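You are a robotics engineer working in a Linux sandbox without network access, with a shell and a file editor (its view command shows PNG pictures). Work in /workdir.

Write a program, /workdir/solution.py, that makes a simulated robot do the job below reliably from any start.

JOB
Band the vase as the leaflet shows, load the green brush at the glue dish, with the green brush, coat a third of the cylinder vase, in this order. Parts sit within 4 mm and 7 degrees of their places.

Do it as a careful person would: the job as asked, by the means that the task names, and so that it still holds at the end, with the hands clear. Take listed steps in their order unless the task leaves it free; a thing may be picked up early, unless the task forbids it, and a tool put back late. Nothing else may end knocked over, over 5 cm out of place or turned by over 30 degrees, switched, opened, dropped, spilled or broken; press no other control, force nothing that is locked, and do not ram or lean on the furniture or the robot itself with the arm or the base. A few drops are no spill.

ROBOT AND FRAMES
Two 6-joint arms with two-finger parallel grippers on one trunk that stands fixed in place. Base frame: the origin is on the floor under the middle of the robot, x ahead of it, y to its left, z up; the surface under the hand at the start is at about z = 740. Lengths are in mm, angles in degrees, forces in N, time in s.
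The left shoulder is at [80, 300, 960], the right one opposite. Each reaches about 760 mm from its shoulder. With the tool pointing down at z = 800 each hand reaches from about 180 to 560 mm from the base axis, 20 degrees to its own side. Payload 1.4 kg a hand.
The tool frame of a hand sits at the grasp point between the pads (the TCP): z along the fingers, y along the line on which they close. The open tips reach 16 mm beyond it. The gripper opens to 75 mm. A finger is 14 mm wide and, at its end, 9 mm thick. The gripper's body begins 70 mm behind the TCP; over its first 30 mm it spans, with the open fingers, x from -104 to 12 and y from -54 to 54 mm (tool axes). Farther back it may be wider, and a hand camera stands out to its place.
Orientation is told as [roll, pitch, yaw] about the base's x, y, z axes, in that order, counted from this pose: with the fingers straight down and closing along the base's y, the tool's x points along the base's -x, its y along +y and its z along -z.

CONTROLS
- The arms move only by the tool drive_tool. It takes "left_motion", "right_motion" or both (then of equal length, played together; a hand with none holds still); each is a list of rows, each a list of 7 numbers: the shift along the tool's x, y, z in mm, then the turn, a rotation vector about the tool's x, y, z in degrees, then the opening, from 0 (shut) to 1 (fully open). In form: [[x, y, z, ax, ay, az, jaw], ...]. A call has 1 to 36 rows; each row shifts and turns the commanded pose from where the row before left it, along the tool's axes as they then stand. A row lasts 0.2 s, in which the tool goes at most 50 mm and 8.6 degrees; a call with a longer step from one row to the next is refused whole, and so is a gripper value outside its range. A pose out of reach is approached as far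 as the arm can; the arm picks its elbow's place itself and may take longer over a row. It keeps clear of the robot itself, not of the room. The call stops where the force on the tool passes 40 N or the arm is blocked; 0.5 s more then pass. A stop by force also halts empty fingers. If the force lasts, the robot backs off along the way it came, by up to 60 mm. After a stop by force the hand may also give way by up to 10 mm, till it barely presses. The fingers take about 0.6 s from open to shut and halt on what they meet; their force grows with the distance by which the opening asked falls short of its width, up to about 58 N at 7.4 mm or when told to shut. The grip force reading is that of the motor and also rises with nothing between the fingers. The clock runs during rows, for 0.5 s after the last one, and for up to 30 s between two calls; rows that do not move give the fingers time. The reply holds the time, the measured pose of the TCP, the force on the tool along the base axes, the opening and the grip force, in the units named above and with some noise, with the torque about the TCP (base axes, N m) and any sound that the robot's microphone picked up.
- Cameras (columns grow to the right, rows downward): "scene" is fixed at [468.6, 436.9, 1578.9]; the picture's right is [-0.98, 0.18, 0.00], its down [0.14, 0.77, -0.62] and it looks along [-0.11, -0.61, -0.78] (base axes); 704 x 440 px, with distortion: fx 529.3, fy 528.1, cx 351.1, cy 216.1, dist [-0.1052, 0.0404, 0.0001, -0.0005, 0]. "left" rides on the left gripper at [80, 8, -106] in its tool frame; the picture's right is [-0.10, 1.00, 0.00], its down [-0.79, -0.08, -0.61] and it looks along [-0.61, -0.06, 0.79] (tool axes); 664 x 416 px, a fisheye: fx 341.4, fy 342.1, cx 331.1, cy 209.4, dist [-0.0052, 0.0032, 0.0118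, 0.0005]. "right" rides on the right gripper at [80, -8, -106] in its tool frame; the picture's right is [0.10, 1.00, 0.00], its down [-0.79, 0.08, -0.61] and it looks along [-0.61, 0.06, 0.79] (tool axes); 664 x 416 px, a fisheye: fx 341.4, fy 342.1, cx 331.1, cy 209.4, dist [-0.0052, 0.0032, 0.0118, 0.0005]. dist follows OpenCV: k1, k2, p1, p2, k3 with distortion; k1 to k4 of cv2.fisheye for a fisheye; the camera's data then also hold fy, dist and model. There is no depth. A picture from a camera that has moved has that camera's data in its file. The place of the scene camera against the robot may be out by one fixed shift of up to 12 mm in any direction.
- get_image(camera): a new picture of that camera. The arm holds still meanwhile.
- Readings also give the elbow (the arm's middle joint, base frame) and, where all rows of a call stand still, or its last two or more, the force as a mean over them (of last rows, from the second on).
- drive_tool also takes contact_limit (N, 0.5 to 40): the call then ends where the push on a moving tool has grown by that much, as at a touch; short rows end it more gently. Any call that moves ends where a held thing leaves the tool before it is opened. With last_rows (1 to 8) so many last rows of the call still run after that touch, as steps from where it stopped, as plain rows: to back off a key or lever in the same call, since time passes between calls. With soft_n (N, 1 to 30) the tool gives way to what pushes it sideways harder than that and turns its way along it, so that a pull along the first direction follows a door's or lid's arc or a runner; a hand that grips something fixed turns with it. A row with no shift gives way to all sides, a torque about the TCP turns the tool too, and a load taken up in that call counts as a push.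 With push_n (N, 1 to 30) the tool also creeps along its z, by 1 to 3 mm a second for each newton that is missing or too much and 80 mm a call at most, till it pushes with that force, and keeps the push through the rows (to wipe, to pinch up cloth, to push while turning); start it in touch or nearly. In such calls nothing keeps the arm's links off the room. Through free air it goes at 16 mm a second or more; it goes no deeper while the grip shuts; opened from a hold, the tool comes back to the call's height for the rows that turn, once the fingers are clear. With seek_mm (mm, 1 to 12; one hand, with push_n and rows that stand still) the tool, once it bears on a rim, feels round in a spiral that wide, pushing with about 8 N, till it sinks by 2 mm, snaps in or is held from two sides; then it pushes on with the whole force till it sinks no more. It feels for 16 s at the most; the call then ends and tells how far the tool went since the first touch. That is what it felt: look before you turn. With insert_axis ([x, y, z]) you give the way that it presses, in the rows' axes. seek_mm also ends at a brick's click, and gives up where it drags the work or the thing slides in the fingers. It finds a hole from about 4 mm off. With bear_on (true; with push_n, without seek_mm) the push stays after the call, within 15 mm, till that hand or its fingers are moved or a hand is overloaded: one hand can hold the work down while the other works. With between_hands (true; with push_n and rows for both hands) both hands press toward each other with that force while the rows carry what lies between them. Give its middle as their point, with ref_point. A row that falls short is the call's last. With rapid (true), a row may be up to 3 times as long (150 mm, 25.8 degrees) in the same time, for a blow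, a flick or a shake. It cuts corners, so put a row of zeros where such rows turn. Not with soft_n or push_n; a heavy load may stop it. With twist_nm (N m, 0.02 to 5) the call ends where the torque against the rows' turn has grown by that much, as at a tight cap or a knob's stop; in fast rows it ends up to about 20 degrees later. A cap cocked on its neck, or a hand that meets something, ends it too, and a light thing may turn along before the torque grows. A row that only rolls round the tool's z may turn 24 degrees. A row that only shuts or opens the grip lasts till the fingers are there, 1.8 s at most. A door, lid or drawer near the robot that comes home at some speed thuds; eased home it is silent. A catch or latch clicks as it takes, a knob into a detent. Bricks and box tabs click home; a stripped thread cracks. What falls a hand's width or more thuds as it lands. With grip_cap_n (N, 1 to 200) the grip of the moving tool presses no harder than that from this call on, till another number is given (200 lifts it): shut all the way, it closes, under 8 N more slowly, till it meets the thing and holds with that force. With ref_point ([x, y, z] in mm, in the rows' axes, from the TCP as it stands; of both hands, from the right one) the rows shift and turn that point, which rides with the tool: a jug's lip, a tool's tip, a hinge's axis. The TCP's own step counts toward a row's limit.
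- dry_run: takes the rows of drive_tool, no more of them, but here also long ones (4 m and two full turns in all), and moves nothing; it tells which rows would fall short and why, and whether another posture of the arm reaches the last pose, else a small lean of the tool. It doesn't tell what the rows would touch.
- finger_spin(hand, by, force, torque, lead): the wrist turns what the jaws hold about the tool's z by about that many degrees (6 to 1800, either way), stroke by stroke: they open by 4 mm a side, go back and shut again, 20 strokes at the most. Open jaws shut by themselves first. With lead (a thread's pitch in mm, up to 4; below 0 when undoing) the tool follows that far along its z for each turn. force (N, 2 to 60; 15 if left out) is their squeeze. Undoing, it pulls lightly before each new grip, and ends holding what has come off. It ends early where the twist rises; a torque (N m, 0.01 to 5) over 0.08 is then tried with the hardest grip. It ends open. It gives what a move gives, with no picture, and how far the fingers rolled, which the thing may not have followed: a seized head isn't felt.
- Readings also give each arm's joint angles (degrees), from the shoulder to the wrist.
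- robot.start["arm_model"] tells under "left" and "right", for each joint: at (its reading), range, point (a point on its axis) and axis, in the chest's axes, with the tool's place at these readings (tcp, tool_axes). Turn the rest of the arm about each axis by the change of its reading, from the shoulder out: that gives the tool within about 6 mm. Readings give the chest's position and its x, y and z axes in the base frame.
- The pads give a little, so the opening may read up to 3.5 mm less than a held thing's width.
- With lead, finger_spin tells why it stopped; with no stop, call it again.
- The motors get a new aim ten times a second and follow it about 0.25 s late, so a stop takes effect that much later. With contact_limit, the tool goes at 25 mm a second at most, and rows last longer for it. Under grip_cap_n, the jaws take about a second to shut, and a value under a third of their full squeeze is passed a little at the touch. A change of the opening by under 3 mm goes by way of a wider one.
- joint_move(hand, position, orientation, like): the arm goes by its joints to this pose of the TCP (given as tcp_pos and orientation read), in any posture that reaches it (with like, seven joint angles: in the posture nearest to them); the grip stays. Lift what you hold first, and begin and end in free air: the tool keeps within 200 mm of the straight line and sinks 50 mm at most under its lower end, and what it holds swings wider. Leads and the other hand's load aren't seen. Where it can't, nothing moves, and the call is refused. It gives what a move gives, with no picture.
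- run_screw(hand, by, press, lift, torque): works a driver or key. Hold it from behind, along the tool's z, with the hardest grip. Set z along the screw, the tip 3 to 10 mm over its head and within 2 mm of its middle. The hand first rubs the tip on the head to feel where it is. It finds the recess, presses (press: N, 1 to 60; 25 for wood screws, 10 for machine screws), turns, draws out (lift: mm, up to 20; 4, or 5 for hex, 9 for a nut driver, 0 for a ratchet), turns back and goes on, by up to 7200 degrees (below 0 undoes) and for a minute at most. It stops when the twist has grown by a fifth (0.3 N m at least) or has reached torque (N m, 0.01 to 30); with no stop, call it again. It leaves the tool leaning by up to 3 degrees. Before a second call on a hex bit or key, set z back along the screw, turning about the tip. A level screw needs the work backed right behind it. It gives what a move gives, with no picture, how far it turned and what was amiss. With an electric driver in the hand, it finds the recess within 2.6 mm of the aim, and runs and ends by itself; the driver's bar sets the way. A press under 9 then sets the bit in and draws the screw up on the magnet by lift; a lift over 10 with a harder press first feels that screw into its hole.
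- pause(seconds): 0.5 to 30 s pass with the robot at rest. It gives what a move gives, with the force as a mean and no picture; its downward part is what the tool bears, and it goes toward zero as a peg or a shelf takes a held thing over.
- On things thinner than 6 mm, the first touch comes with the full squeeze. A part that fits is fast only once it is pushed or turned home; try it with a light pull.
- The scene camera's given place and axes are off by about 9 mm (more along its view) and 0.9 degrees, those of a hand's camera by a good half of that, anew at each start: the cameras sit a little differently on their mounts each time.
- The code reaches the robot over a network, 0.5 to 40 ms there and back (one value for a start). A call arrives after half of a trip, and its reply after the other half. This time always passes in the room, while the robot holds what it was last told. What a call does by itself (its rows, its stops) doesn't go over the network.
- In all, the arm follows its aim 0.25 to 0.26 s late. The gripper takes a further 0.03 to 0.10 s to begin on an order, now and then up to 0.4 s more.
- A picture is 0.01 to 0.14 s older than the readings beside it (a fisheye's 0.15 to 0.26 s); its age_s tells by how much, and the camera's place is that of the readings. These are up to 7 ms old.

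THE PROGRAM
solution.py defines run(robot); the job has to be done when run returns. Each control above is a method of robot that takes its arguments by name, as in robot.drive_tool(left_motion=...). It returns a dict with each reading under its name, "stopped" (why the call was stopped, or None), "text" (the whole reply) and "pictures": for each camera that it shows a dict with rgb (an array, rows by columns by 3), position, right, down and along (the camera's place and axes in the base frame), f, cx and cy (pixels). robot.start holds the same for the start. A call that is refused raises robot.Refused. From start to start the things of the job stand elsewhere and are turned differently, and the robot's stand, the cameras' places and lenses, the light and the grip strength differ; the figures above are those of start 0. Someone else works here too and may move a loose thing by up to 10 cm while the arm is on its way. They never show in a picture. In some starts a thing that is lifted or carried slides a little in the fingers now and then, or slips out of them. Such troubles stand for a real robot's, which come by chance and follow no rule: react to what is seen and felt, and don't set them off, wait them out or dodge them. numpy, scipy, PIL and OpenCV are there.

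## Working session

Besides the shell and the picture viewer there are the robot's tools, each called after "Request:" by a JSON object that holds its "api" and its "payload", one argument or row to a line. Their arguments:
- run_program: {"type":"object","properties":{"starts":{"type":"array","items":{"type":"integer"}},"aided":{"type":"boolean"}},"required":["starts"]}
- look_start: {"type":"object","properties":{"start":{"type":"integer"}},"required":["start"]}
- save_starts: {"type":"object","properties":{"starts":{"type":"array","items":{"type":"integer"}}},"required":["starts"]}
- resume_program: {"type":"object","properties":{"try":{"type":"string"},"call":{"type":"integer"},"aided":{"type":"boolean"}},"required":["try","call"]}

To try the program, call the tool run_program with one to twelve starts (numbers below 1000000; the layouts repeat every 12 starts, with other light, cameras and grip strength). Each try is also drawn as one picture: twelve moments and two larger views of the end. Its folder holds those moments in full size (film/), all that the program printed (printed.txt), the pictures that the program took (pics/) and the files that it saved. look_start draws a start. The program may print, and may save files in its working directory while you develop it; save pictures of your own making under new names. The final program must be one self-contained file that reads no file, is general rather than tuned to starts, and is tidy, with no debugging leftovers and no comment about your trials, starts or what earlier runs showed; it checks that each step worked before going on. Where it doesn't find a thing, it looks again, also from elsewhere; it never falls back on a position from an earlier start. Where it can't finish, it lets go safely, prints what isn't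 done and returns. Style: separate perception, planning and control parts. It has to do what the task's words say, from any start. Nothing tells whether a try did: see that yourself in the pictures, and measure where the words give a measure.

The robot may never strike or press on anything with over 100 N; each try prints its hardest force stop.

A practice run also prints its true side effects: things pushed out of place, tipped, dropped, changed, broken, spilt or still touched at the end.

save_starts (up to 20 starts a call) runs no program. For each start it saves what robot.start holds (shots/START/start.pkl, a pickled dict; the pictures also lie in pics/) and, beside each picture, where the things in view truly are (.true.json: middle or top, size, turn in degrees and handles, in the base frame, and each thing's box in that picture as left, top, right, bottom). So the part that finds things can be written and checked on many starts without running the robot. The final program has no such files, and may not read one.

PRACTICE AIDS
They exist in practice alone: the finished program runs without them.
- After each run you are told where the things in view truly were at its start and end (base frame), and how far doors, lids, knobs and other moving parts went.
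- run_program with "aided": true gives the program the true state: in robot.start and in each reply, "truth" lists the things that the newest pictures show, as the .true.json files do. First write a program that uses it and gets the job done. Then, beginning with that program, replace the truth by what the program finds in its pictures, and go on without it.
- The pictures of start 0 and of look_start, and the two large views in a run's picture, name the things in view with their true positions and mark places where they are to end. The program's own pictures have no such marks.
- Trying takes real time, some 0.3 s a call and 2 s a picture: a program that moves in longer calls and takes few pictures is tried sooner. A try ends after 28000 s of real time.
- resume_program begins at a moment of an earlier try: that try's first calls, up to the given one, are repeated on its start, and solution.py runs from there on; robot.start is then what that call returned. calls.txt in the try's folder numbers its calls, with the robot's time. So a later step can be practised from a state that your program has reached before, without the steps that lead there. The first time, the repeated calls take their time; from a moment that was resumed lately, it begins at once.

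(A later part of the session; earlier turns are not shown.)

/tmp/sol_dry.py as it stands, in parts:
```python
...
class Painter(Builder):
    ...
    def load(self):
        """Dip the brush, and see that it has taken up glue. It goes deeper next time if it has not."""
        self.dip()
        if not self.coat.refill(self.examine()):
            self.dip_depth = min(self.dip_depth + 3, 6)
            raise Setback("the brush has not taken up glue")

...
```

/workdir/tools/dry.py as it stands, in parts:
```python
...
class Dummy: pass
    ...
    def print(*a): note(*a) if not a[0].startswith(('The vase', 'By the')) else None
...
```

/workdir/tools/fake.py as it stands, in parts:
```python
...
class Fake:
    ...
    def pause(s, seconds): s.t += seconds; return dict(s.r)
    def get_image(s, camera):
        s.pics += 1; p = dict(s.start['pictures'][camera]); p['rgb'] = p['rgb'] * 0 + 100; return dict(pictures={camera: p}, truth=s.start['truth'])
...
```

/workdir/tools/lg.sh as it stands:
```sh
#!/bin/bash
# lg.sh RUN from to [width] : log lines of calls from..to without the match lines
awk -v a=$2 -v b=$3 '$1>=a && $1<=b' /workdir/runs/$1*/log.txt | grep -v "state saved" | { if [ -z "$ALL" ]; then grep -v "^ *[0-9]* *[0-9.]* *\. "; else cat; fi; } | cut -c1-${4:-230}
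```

View /tmp/a.png

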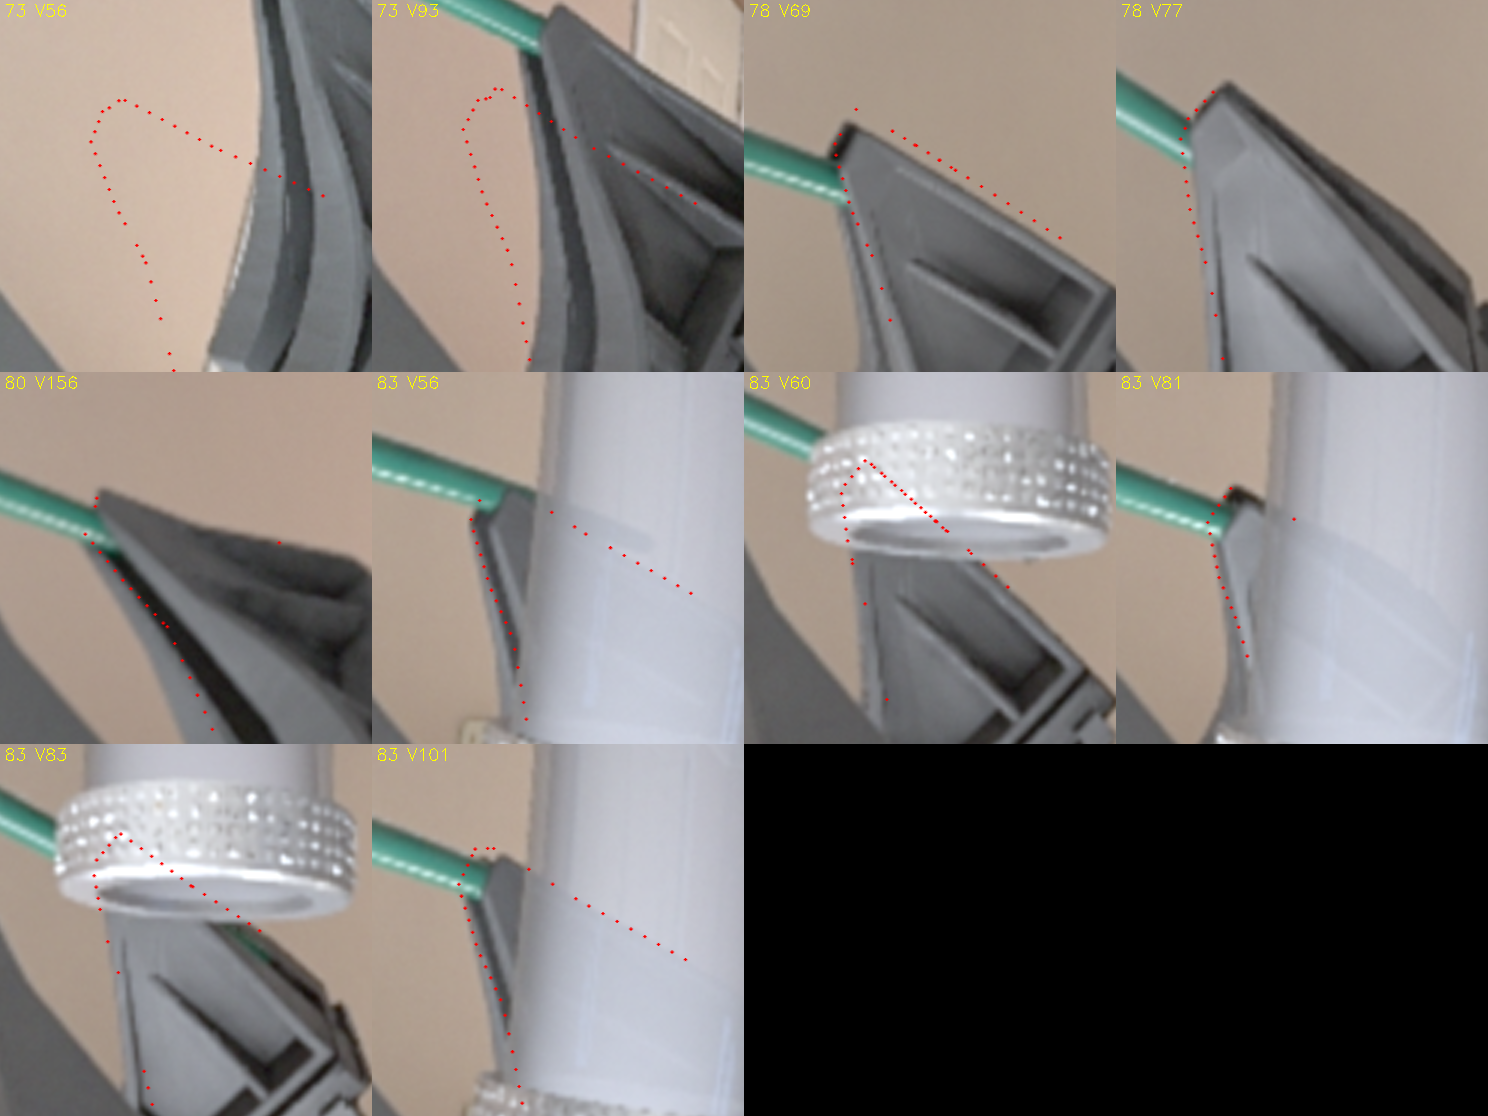

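```bash
cd /workdir; cat src/40_calibration.py; for s in 73 74 75 76 78 79 80 81 82; do echo == $s; awk '/> dip/{f=1} f&&/confirm.*dish/{printf "%s %s | ", $1, $(NF-2)} f&&/slide/{ if (!(n++%2)) {match($0,/err \[[^]]*\]/); printf "%s ", substr($0,RSTART,26)} } /> examine/{if(f)print ""; f=0}' runs/036_start$s/log.txt; done
```

```text
# ======================================================================================
# Perception: where the hands and cameras truly are
# ======================================================================================

BACKLASH = np.array([0.135, 0.04, 0.0, 0.07, 0.095, 0.2])
JOINT_FLEX = np.array([0.0, 0.0, -0.05, 0.5, 0.9, 0.0])
ARM_SPREAD = np.array([1.0, 1.0, 1.0, 2.0, 2.0, 2.8,        # the joints' zeros
                       0.0, 0.1, 0.15, 0.3, 0.3, 0.0,       # their flex, per N m
                       1.0, 1.0, 1.0, 0.35, 0.35, 0.35,     # the camera on its mount
                       5.0, 4.0, 3.0, 0.4, 0.6, 0.1]) + 1e-3  # the arm on the trunk
SCENE_SPREAD = np.array([9.0, 9.0, 10.0, 0.6, 0.6, 0.6])
POSTURE_SPREAD = np.array([0.6, 0.6, 0.6, 0.12, 0.12, 0.12])


@dataclass
class Posture:
    """An arm as its motors read, and on which side of its backlash (-1 to 1) each joint rests."""
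    hand: str
    joints: np.ndarray
    side: np.ndarray = field(default_factory=lambda: np.zeros(6))
    opening: float = FULL_OPENING


class Calibration:
    """A Kalman filter over the arms' hidden errors, the scene camera's, and the board's place."""
    PART = {"left": slice(0, 24), "right": slice(24, 48), "scene": slice(48, 54), "board": slice(54, 57)}

    def __init__(self):
        self.state = np.zeros(57)
        self.covariance = np.diag(np.r_[ARM_SPREAD, ARM_SPREAD, SCENE_SPREAD, 10, 10, 2.5] ** 2)
        self.mount = {hand: nominal_mount(hand) for hand in HANDS}
        self.mount_support = dict.fromkeys(HANDS, 0.0)
        self.board_settled = False

    @property
    def board(self):
        x, y, yaw = self.state[self.PART["board"]]
        return flat_pose(x, y, BOARD_Z, yaw)

    def frames(self, hand, joints, side=0.0):
        """The true frames of an arm's links and tool, for one posture or an array of them."""
        zeros, flex, mount, trunk = self.state[self.PART[hand]].reshape(4, 6)
        torques = gravity_torques(link_frames(hand, joints))
        frames = link_frames(hand, joints + zeros + (JOINT_FLEX + flex) * torques - BACKLASH * side)
        foot = pose(position=(60, 300 * SIDE[hand], 960))
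        frames[..., 6, :, :] = frames[..., 6, :, :] @ nudged(self.mount[hand], mount) @ inverse(self.mount[hand])
        return nudged(foot, trunk) @ inverse(foot) @ frames

    def tool(self, posture):
        return self.frames(posture.hand, posture.joints, posture.side)[6]

    def joints_for(self, hand, tool, side=np.zeros(6), slack=0.0):
        """The motor angles that truly put the tool at a pose, or None."""
        read = tool
        for _ in range(3):
            joints = solve_joints(hand, read, slack + 8)
            if joints is None:
                return None
            read = tool_pose(hand, joints) @ inverse(self.tool(Posture(hand, joints, side))) @ tool
        return solve_joints(hand, read, slack)

    def camera(self, view):
        """A camera's expected pose, and its step per unit of each number of the state."""
        posture, slopes = view.posture, np.zeros((6, len(self.state)))
        if posture is None:
            slopes[:, self.PART["scene"]] = np.eye(6)
            return nudged(view.given, self.state[self.PART["scene"]]), slopes
        camera = self.tool(posture) @ self.mount[posture.hand]
        frames = link_frames(posture.hand, posture.joints)
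        joints = joint_jacobian(frames, camera[:3, 3])
        slopes[:, self.PART[posture.hand]] = np.c_[joints, joints * gravity_torques(frames), np.kron(np.eye(2), frames[-1][:3, :3]),
                                                   transport(frames[0][:3, 3], camera[:3, 3])]
        return camera, slopes

    def find_mount(self, view, posture):
        """Learn where the camera sits on the hand from how it sees the fingers."""
        view.pose = nominal_mount(posture.hand)
        covariance = spread_about(pose(position=view.eye), (4.5, 3.5, 5.0, 0.3, 0.05, 0.3), pose())
        match = align([view], finger_shape(posture.hand, posture.opening), pose(), covariance, 900)
        if match.support > self.mount_support[posture.hand]:
            self.mount[posture.hand] = inverse(match.pose) @ view.pose
            self.mount_support[posture.hand] = match.support

    def learn(self, view):
        """Match the board in a view, update the state from it and set the view's true pose."""
        view.pose, slopes = self.camera(view)
        board = self.board
        about = transport(view.eye, board[:3, 3])
        seeming = -about @ slopes
        seeming[[0, 1, 5], np.arange(54, 57)] = 1
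        own = np.diag(POSTURE_SPREAD ** 2) * (view.posture is not None)
        expected = seeming @ self.covariance @ seeming.T + about @ own @ about.T
        loose = np.trace(expected[:3, :3]) > 40
        match = align([view], board_shape, board, expected * 1.5, 1500 if loose else 100)
        if match.support < 0.5 or match.seen < (70 if loose else 30):
            return False
        step = difference(match.pose, board)
        gain = np.linalg.solve(np.eye(6) + match.information @ expected / PIXEL_SPREAD ** 2, match.information / PIXEL_SPREAD ** 2)
        pull = np.linalg.solve(expected * 1.5 + 1e-6 * np.eye(6), step)
        pull = pull + gain @ (step - expected @ pull)
        if pull @ expected @ pull > 40:
            return False
        self.state = self.state + self.covariance @ seeming.T @ pull
        self.covariance = self.covariance - self.covariance @ seeming.T @ gain @ seeming @ self.covariance
        view.pose = nudged(self.camera(view)[0], -own @ about.T @ pull)
        return True

    def revise(self, view):
        """Set a view's pose by the board without learning from it. Tells whether the board was matched."""
        before = self.state, self.covariance
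        matched = self.learn(view)
        self.state, self.covariance = before
        return matched

    def expect_board(self, views):
        """Forget the board's place, and take it roughly from some views."""
        part, board = self.PART["board"], find_board(views)
        self.state[part] = *board[:2, 3], heading(board[:3, 0])
        self.covariance[part] = self.covariance[:, part] = 0
        self.covariance[part, part] = np.diag(np.square([25.0, 25.0, 3.5]))

    def settle_board(self, views):
        """Find the board's place from several views. It then counts as known, and all else is measured against it."""
        self.expect_board(views)
        before, outcomes = (self.state, self.covariance), []
        for first in range(len(views)):
            self.state, self.covariance = before
            outcomes.append((sum(self.learn(view) for view in views[first:] + views[:first]), self.state, self.covariance))
            if outcomes[-1][0] >= len(views) - 1:
                break
        _, self.state, covariance = max(outcomes, key=lambda outcome: outcome[0])
        across = covariance[:, self.PART["board"]]
        self.covariance = covariance - across @ np.linalg.solve(across[self.PART["board"]] + 1e-3 * np.eye(3), across.T)
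        self.board_settled = True


== 73
159 <715.1,138.6,740.3 | err [ 7.08 -2.45 -1.46  1. 163 = | 
255 <730.1,133.3,739.4 | err [ 4.21  1.7   1.03  1. 259 <738.5,132.0,740.0 | 
268 <739.3,131.3,739.5 | err [ 3.73  1.46 -1.1   0. 272 <743.1,130.8,739.4 | 
282 <743.0,131.4,739.0 | err [ 3.04 -1.81 -0.54  1. 286 <744.2,131.0,739.6 | 
362 <743.8,130.1,739.3 | err [ 6.26  0.   -3.43  0. 366 <753.5,128.7,740.0 | 
375 <754.1,128.1,739.3 | err [ 6.56 -0.73 -2.43  0. 379 <759.1,127.6,739.2 | 
== 74
158 <478.3,258.3,739.8 | err [0.56 0.34 1.31 0.29 0 162 <480.0,257.8,738.1 | 
229 <479.7,258.0,738.8 | err [ 2.34 -0.43  4.23 -0. 233 <486.7,257.0,739.2 | 
307 <486.7,255.9,738.4 | err [-0.9  -0.04 -0.05  0. err [-1.48  1.78  2.71  0. err [-0.01  0.68 -1.12 -0. 
353 <487.4,256.7,738.2 | err [-1.31 -0.2   0.78  0. 357 <487.4,256.7,738.1 | 
425 <486.1,256.2,738.4 | err [ 2.62 -0.78  3.99 -0. 429 <493.1,255.9,739.1 | 
437 <493.8,256.2,738.7 | err [ 0.71 -0.96  2.57 -0. 441 <498.6,255.4,738.5 | 
== 75
146 <648.3,71.3,740.4 | err [ 0.46 -2.19  2.72 -0. 150 <650.0,69.0,739.1 | 
220 <650.3,69.0,739.1 | err [ 3.15 -1.2   3.36 -0. 224 <653.9,67.1,738.7 | 
== 76
199 <624.8,34.9,740.2 | err [ 1.49 -0.53  1.76  0. 203 <625.2,33.0,739.0 | 
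274 <626.5,32.3,738.0 | err [ 0.87 -0.72  4.61 -0. 278 <628.4,31.6,738.2 | 
359 <627.7,32.1,738.8 | err [ 0.07  0.29 -0.4  -0. 363 <628.4,29.2,739.0 | 
417 <630.8,30.1,738.3 | err [ 1.06  0.81  4.36 -0. 421 <633.4,28.4,738.5 | 
429 <633.8,24.8,738.0 | err [ 0.55 -0.32  1.92 -0. 433 <635.6,25.1,738.1 | 
== 78
173 <720.6,169.8,739.8 | err [ 0.32 -1.36  1.77  0. 177 <721.7,167.5,738.9 | 
185 <718.8,166.6,738.4 | err [ 2.68 -0.69  5.1   0. 189 <725.8,164.0,739.2 | 
198 <728.0,165.2,739.4 | err [ 2.03 -2.67  3.35 -0. 202 <732.9,163.1,739.9 | 
269 <735.2,163.7,738.5 | err [-0.03 -2.4   0.37 -0. 273 <735.5,163.1,738.1 | 
340 <735.9,163.4,738.6 | err [ 0.05  2.08  1.24  0. 344 <736.1,163.9,738.7 | 
405 <736.3,164.1,739.1 | 410 <736.3,163.5,738.7 | err [-1.06  1.77 -1.38  0. 414 <736.3,163.7,738.6 | 
483 <736.2,164.0,739.0 | err [ 2.1   0.48  0.36  0. 487 <736.2,164.3,738.6 | 
== 79
156 <632.7,205.6,740.1 | err [-0.99  0.94 -0.64  0. 160 <632.0,204.4,739.6 | 
168 <632.6,204.4,739.5 | err [-1.78  1.32  0.23  0. 172 <633.1,204.5,739.4 | 
242 <633.7,204.6,738.9 | err [0.32 0.14 0.78 0.07 0 246 <634.7,204.4,738.9 | 
316 <634.4,204.8,738.8 | err [ 1.2  -0.54  1.76  0. 320 <634.9,204.9,738.9 | 
328 <635.3,204.5,738.7 | err [ 1.12 -0.22  1.52  0. 332 <637.8,204.4,738.6 | 
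353 <637.5,204.3,739.5 | err [ 0.76 -1.66  1.39 -0. 357 <639.6,204.1,739.5 | 
== 80
243 <771.2,111.2,740.2 | err [ 0.13 -1.71 -1.93  0. 247 <773.5,109.4,738.2 | 
337 <774.8,108.5,737.9 | err [ 2.11 -1.51  4.38 -0. 341 <774.2,109.2,737.7 | 
417 <771.0,111.6,739.4 | err [ 1.45 -0.83  1.4  -0. 421 <769.9,112.0,739.6 | 
453 <770.3,111.7,739.9 | err [ 1.85  0.23  0.72 -0. 457 <767.5,114.4,741.0 | 
465 <766.9,115.4,741.4 | err [ 1.07 -0.78 -0.34 -0. 469 <767.0,115.0,741.4 | 
480 <767.3,115.0,741.5 | err [ 0.52 -2.16  1.86 -0. 484 <767.6,115.2,741.7 | 
== 81
140 <741.1,162.6,740.1 | err [ 1.61  1.31  1.96 -0. 144 <740.0,161.6,739.4 | 
221 <741.8,161.2,739.2 | err [ 1.35 -0.5   2.47 -0. 225 <740.4,161.1,739.0 | 
292 <741.0,161.3,739.2 | err [ 0.16  0.97  2.41 -0. 296 <740.3,161.0,738.8 | 
== 82
226 <660.5,296.4,740.4 | err [ 1.   -1.26  1.44 -0. 230 <660.7,295.3,739.3 | 
301 <661.2,295.3,739.3 | err [ 2.74  0.18  0.18 -0. 305 <661.3,295.1,739.1 | 
313 <661.5,294.8,739.3 | err [ 2.42 -0.45  0.76  0. 317 <661.7,295.3,739.3 | 
390 <662.0,295.4,739.1 | err [ 3.45 -0.73  1.87 -0. 394 <664.9,294.6,738.9 | 
402 <665.4,294.8,739.1 | err [ 2.22  0.35  0.5   0. 406 <668.1,294.4,738.6 | 
```

```bash
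cd /workdir; for s in 73 74 75 76 78 79 80 81 82; do echo == $s; grep -h "plan_dip\|refill\| reckon" runs/036_start$s/log.txt | sed -e 's/to_do:([^)]*)//' -e 's/Coat//' | awk '/plan_dip/{printf "[%s %s] ", $1, $6} /refill/{printf "fill %s %s; \n", $4,$6} /reckon/{match($0,/share:[0-9.]*/); printf "reck %s %s ", $4, substr($0,RSTART,RLENGTH)}'; grep -m1 "bristle_tint" runs/036_start$s/log.txt; done; tools/lg.sh 036_start73 140 165 200 | grep -v "^.*go "
```

```text
== 73
[156 t47.0] fill 0.05 True; 
reck 0.05 share:0.00 reck -0.06 share:0.18 [252 t37.0] [265 t37.0] [279 t32.0] fill 0.03 True; 
reck 0.03 share:0.18 reck -0.05 share:0.32 [359 t37.0] fill 0.04 True; 
reck 0.04 share:0.32 [372 t32.0] fill 0.04 True; 
reck 0.04 share:0.32 reck -0.01 share:0.41  154  334.3  bristle_tint = -0.86
== 74
[156 t47.0] fill -0.10 True; 
reck -0.10 share:0.00 reck -0.19 share:0.16 [227 t42.0] fill -0.09 True; 
reck -0.09 share:0.16 reck -0.18 share:0.32 [305 t32.0] [351 t47.0] fill -0.09 True; 
reck -0.09 share:0.32 reck -0.12 share:0.37 [423 t47.0] [435 t32.0] fill -0.12 True; 
reck -0.12 share:0.37 reck -0.16 share:0.45  154  317.9  bristle_tint = -0.99
== 75
[144 t42.0] fill -0.01 True; 
reck -0.01 share:0.00 reck -0.13 share:0.22 [218 t42.0] fill -0.01 True; 
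reck -0.01 share:0.22 reck -0.11 share:0.39  142  303.8  bristle_tint = -0.86
== 76
[197 t32.0] fill 0.04 True; 
reck 0.04 share:0.00 reck -0.08 share:0.20 [272 t57.0] fill 0.04 True; 
reck 0.04 share:0.20 reck 0.01 share:0.24 [357 t32.0] fill 0.02 True; 
reck 0.02 share:0.24 reck -0.02 share:0.31 [415 t57.0] [427 t47.0] fill 0.04 True; 
reck 0.04 share:0.31  195  429.1  bristle_tint = -0.90
== 78
[171 t37.0] [183 t47.0] [196 t37.0] [267 t37.0] fill 0.08 True; 
reck 0.08 share:0.00 reck -0.01 share:0.16 [338 t27.0] fill 0.08 True; 
reck 0.08 share:0.16 reck 0.02 share:0.28 [403 t37.0] [407 t32.0] fill 0.04 True; 
reck 0.04 share:0.28 reck 0.04 share:0.28 [480 t37.0] fill 0.08 True; 
reck 0.08 share:0.28  169  375.4  bristle_tint = -0.80
== 79
[154 t32.0] [166 t32.0] fill 0.07 True; 
reck 0.07 share:0.00 reck -0.03 share:0.18 [240 t32.0] fill 0.08 True; 
reck 0.08 share:0.18 reck -0.02 share:0.36 [314 t27.0] [326 t32.0] fill 0.09 True; 
reck 0.09 share:0.36 reck 0.09 share:0.36 [351 t32.0] fill 0.09 True; 
reck 0.09 share:0.36 reck 0.07 share:0.40  152  330.0  bristle_tint = -0.80
== 80
[241 t22.0] fill 0.08 True; 
reck 0.08 share:0.00 reck 0.04 share:0.08 [335 t22.0] fill 0.08 True; 
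reck 0.08 share:0.08 reck 0.02 share:0.19 [415 t22.0] fill 0.09 True; 
reck 0.09 share:0.19 reck 0.08 share:0.21 [451 t22.0] [463 t22.0] fill -0.03 False; 
reck -0.03 share:0.21 [478 t22.0] fill -0.03 False; 
reck -0.03 share:0.21  239  505.0  bristle_tint = -0.82
== 81
[138 t22.0] fill 0.03 True; 
reck 0.03 share:0.00 reck -0.08 share:0.19 [219 t22.0] fill 0.04 True; 
reck 0.04 share:0.19 reck -0.05 share:0.35 [290 t22.0] fill 0.04 True; 
reck 0.04 share:0.35 reck 0.02 share:0.39  136  291.1  bristle_tint = -0.90
== 82
[224 t42.0] fill 0.08 True; 
reck 0.08 share:0.00 reck -0.05 share:0.22 [299 t42.0] [311 t42.0] fill 0.10 True; 
reck 0.10 share:0.22 reck 0.01 share:0.37 [388 t42.0] fill 0.10 True; 
reck 0.10 share:0.37 [400 t42.0] fill 0.10 True; 
reck 0.10 share:0.37 reck 0.06 share:0.43  222  448.9  bristle_tint = -0.84
 141  305.1  look left V55 glas:[453.0, -74.0, 780.0]t0 cyli:[453.0, -73.0, 870.0]t0 gree:[510.0, 80.0, 880.0]t90
 141  305.1  in_hand (V55) brush <458.5,97.4,891.7 t68.5 y168> <-11.2,0.2,61.4 t90.0 y180> (1.50 1.00 0.00 1.50 3.00 2.00) = <-12.3,-0.4,61.3 t87.6 y-178> cpu1.5
 144  312.0    (board not matched)
 144  312.0  look right V56
 144  312.0 PRINT Setback in 'see how the brush sits in the fingers': the bristles are not to be seen.
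 144  312.0 > recover
 146  314.1  > back_out left
 146  314.1  > back_out right
 146  314.1 > examine
 147  319.4   STOP stopped in row 20 (right hand): the arm was blocked; the commanded pose is now the measured one
 148  320.2 PRINT Setback in 'see how the brush sits in the fingers': the right arm stopped: stopped in row 20 (right hand): the arm was blocked; the commanded pose is now the measured one.
 148  320.2 > recover
 150  322.0  > back_out left
 150  322.0  > back_out right
 150  322.0 > examine
 150  322.0  plan_showing = (<425.5,-138.6,858.0 t26.0 y-48> [ 18.6  -25.61 142.54  21.16  71.54 -21.96]) cpu3.5
 152  330.2  look left V57 glas:[453.0, -74.0, 780.0]t0 cyli:[453.0, -73.0, 870.0]t0 gree:[350.0, -66.0, 898.0]t77
 152  330.2  in_hand (V57) brush <321.7,-24.8,926.9 t53.6 y157> <-12.3,-0.4,61.3 t87.6 y-178> (1.50 1.00 0.00 1.50 3.00 2.00) = <-10.1,0.0,61.6 t89.7 y-179>
 154  334.3  look right V58
 154  334.3  in_hand (V58) brush <322.0,-24.8,927.2 t53.6 y157> <-10.1,0.0,61.6 t89.7 y-179> (3.00 0.30 5.00 0.30 4.00 1.00) = <-9.8,0.2,58.6 t89.8 y180>
 154  334.3  RAW [93.49 67.48 39.65] [208. 203. 186.]
 154  334.3  bristle_tint = -0.86
 156  337.9  look left V59 glas:[453.0, -74.0, 780.0]t0 cyli:[453.0, -73.0, 870.0]t0 gree:[351.0, -66.0, 898.0]t77
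 156  337.9  in_hand (V59) brush <322.5,-24.7,927.3 t53.6 y157> <-9.8,0.2,58.6 t89.8 y180> (1.50 1.00 0.00 1.50 3.00 2.00) = <-9.2,0.1,58.5 t89.4 y-180>
 156  337.9 examine = -0.86
 156  337.9 > load
 156  337.9  > dip
 156  337.9   plan_dip = <8.8,-8.6,8.8 t47.0 y-44>
 159  346.6   look left V60
 159  346.6   confirm (V60) glue dish None = True <715.1,138.6,740.3 t0.3 y20>
 159  346.6   in_hand (V60) brush <624.1,179.1,905.3 t31.9 y152> <-9.2,0.1,58.5 t89.4 y-180> (1.50 1.00 0.00 1.50 3.00 2.00) = <-9.2,0.0,58.5 t89.5 y-180>
 160  349.2   slide left (<623.5,179.2,904.3 t33.2 y153> <623.5,179.2,870.3 t33.2 y153>) 40 = None err [ 7.08 -2.45 -1.46  1.12 -1.26 -0.45] q [-13.  53.  57.  35.  94.  11.]
 162  352.9   slide left <623.5,179.2,915.3 t33.2 y153> 50 = None err [ 3.19 -2.89 -3.45  0.8  -0.25 -0.4 ] q [-13.  52.  48.  46.  94.  11.]
 163  352.9   look left V61
 163  352.9   confirm (V61) glue dish = False None
 163  352.9  > examine
 165  358.4   look left V62 glas:[453.0, -74.0, 780.0]t0 cyli:[453.0, -73.0, 870.0]t0 gree:[350.0, -71.0, 899.0]t92
 165  358.4   in_hand (V62) brush <322.3,-27.6,927.9 t52.5 y128> <-9.2,0.0,58.5 t89.5 y-180> (1.50 1.00 0.00 1.50 3.00 2.00) = <-10.6,0.1,58.3 t89.6 y-180>
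```

```bash
cd /workdir; tools/lg.sh 036_start73 136 141 220; tools/lg.sh 036_start73 273 278 220 | grep -v in_hand; python - <<'EOF'
import json
for l in open('/workdir/runs/036_start73/moves.jsonl'):
    m=json.loads(l)
    if 139<=m['n']<=153 or 275<=m['n']<=279: print(m['n'],m['hand'],'start',m['start'],'goal',m['goal'],'got',m['got'])
EOF
sed -n 140,150p runs/036_start73/calls.txt | cut -c1-200; python tools/show.py 036_start73 /tmp/a.png 1 200 56 93 55 58
```

```text
 136  288.4   grip Arm 34.00 = None 33.50
 136  288.4   > withdraw right 75.00
 138  297.1   go right <275.0,-320.0,985.0 t0.0 y180> = None err [-0.34  0.94 -0.51 -0.09  0.24  0.07] q [ -3.   0. 105.  80.  92.  -7.]
 139  297.1   look left V54 glas:[453.0, -74.0, 780.0]t0 cyli:[453.0, -73.0, 870.0]t0 gree:[590.0, 99.0, 886.0]t49
 139  297.1   in_hand (V54) brush <570.7,160.6,899.7 t71.8 y179> <-12.4,0.0,61.3 t90.0 y-180> (1.50 1.00 0.00 1.50 3.00 2.00) = <-11.2,0.2,61.4 t90.0 y180>
 139  297.1  hand_over = True
 139  297.1 > examine
 139  297.1  plan_showing = (<620.9,62.0,858.0 t12.0 y-12> [ 19.71  63.69  25.    71.55  46.49 -61.62]) cpu3.9
 140  305.1  go left <459.5,96.1,892.0 t68.6 y167> = None err [-1.03  1.3  -0.38 -0.28  0.13 -0.22] q [-36.  13. 141. -43.  68. -11.]
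 141  305.1  look left V55 glas:[453.0, -74.0, 780.0]t0 cyli:[453.0, -73.0, 870.0]t0 gree:[510.0, 80.0, 880.0]t90
 141  305.1  in_hand (V55) brush <458.5,97.4,891.7 t68.5 y168> <-11.2,0.2,61.4 t90.0 y180> (1.50 1.00 0.00 1.50 3.00 2.00) = <-12.3,-0.4,61.3 t87.6 y-178> cpu1.5
 273  605.8   go right <275.0,-320.0,985.0 t0.0 y180> = None err [ 0.21  1.1  -0.4   0.27 -0.15  0.08] q [ -3.   0. 105.  80.  92.  -7.]
 273  605.8   plan_showing = (<620.9,62.0,858.0 t12.0 y-12> [ 19.66  62.36  27.59  70.13  46.49 -61.56]) cpu4.0
 274  614.4   go left <464.8,93.9,894.8 t63.4 y164> = None err [ 0.57  0.85 -0.89  0.2   0.13  0.05] q [-35.  13. 134. -30.  68. -11.]
 275  614.4   look left V92 glas:[453.0, -74.0, 780.0]t0 cyli:[453.0, -74.0, 870.0]t0 gree:[516.0, 77.0, 879.0]t89
 277  620.0     (board not matched)
 277  620.0   look right V93
 277  620.0 PRINT Setback in 'load the brush': the bristles are not to be seen.
 277  620.0 > recover
140 left start [-0.181, 48.121, 78.846, 13.478, 155.266, 2.306] goal [-35.654, 13.679, 140.286, -42.44, 67.585, -11.078] got [-35.503, 13.371, 140.755, -42.736, 68.081, -11.362]
143 right start [-2.821, 0.306, 104.995, 80.15, 92.074, -7.027] goal [19.705, 63.685, 25.001, 71.552, 46.487, -61.618] got [19.868, 67.397, 19.438, 74.578, 46.856, -61.61]
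151 left start [-35.383, 13.367, 140.755, -42.515, 68.181, -11.222] goal [-50.631, 0.378, 131.267, -7.588, 89.978, -18.973] got [-50.511, 0.626, 131.64, -7.536, 90.123, -19.133]
153 right start [-2.905, -0.064, 108.187, 79.793, 91.631, -7.469] goal [18.598, -25.615, 142.54, 21.162, 71.544, -21.962] got [18.686, -26.187, 142.622, 21.596, 71.469, -22.348]
276 right start [-3.076, 0.222, 105.05, 79.848, 91.583, -7.482] goal [19.663, 62.359, 27.593, 70.13, 46.487, -61.562] got [19.733, 62.353, 29.042, 69.357, 46.796, -61.743]
140 305.1 s drive_tool
141 305.1 s get_image
142 311.1 s drive_tool
143 312.0 s drive_tool
144 312.0 s get_image
145 313.1 s drive_tool
146 314.1 s drive_tool
147 319.4 s drive_tool
148 320.2 s joint_move
149 321.1 s drive_tool
150 322.0 s drive_tool
```

View /tmp/a.png

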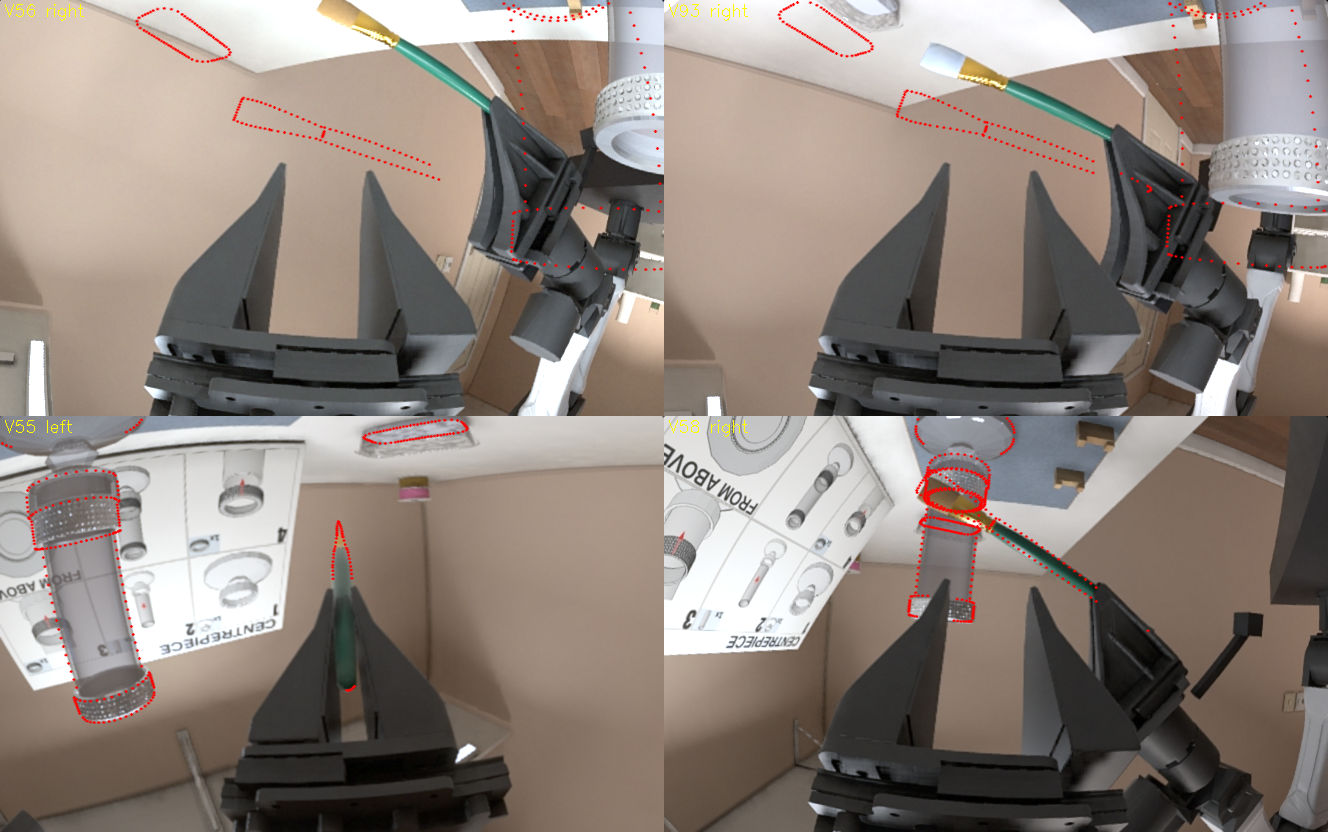

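```bash
cd /workdir; cat > solution.py <<'EOF'
def run(robot):
    r = robot.pause(seconds=0.5)
    print(r["text"])
    robot.get_image(camera="scene")
    robot.get_image(camera="right")
EOF
```

```text
(no output)
```

Request:
{"api": "resume_program", "payload": {
  "try": "036_start73",
  "call": 143,
  "aided": true
}}

```text
start 73: the program ran to its end; ended at 312 s after 3 calls; force stops 0; side effects: dressed brush is still touched; picture: runs/037_start73/film.png
truly, at the start (base frame, mm): glass pedestal middle [453.0, -74.0, 780.0], turned -140.0 degrees; cylinder vase middle [612.0, -80.0, 809.0], turned 90.0 degrees; wide rhinestone band middle [240.0, -146.0, 758.0], turned 24.0 degrees; lipped rhinestone band middle [406.0, -231.0, 753.0], turned 117.0 degrees; green brush middle [362.0, 16.0, 771.0], turned -135.0 degrees; glue dish middle [709.0, 131.0, 753.0], turned 20.0 degrees; vase project board middle [410.0, -49.0, 756.0], turned -135.0 degrees; vase leaflet middle [630.0, -213.0, 873.0], turned -135.0 degrees
truly, at the end (base frame, mm): glass pedestal middle [453.0, -74.0, 780.0], turned -140.0 degrees; cylinder vase middle [453.0, -74.0, 870.0], turned 113.0 degrees; wide rhinestone band middle [453.0, -74.0, 822.0], turned 124.0 degrees; lipped rhinestone band middle [453.0, -73.0, 938.0], turned -171.0 degrees; green brush middle [510.0, 79.0, 883.0], turned -13.0 degrees; glue dish middle [709.0, 131.0, 753.0], turned 20.0 degrees; vase project board middle [410.0, -50.0, 756.0], turned -135.0 degrees; vase leaflet middle [630.0, -213.0, 873.0], turned -135.0 degrees
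time_s: 312.3
left_tcp_pos: [450.2, 87.3, 897.7]
left_orientation: [-8.5, -69.9, -3.2]
left_wrist_force: [0.7, 0.7, -0.9]
left_mean force: [0.26, -0.22, 0.21]
left_torque: [0.02, 0.03, -0.04]
left_opening: 7.5
left_finger_force: 50.2
left_joint angles: [35.6, 13.3, 0.0, 140.9, -42.7, 111.9, 11.4]
left_elbow: [124.7, 252.2, 1218.1]
right_tcp_pos: [556.1, -29.8, 926.3]
right_orientation: [0.1, -46.8, 89.5]
right_wrist_force: [1.4, 0.2, 0.0]
right_mean force: [1.54, 0.41, 0.44]
right_torque: [-0.02, 0.02, -0.02]
right_opening: 33.6
right_finger_force: 0.1
right_joint angles: [19.9, 64.7, 0.0, 23.3, 71.8, 46.8, -61.6]
right_elbow: [304.1, -211.7, 1070.4]
chest position: [-0.1, -0.2, 960.0]
chest axes: [[1.0, 0.0, 0.0], [0.0, 1.0, 0.0], [0.0, 0.0, 1.0]]
```

```bash
cd /workdir; ls runs/037_start73/pics | tail -4; python - <<'EOF'
import cv2, glob, json, numpy as np
a=sorted(glob.glob('/workdir/runs/037_start73/pics/*right.png'))[-1]; s=sorted(glob.glob('/workdir/runs/037_start73/pics/*scene.png'))[-1]
fs=sorted(f for f in glob.glob('/workdir/runs/036_start73/pics/*.png') if '/000_' not in f); b=fs[56]; print(a,b)
for f in (a,b): print({k:v for k,v in json.load(open(f[:-4]+'.json')).items() if k in ('position','along','right','age_s')})
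A,B,S=(cv2.imread(f) for f in (a,b,s))
cv2.imwrite('/tmp/a.png', np.vstack([np.hstack([A,B]), cv2.resize(S,(1328,830))]))
EOF
```

```text
176_scene.json
176_scene.png
177_right.json
177_right.png
/workdir/runs/037_start73/pics/177_right.png /workdir/runs/036_start73/pics/173_right.png
{'position': [562.4, -162.3, 941.1], 'right': [-0.996, -0.0591, -0.0682], 'along': [-0.0523, 0.9939, -0.0972], 'age_s': 0.194}
{'position': [560.6, -162.8, 934.3], 'right': [-0.9973, -0.0597, -0.042], 'along': [-0.055, 0.993, -0.1051], 'age_s': 0.19}
```

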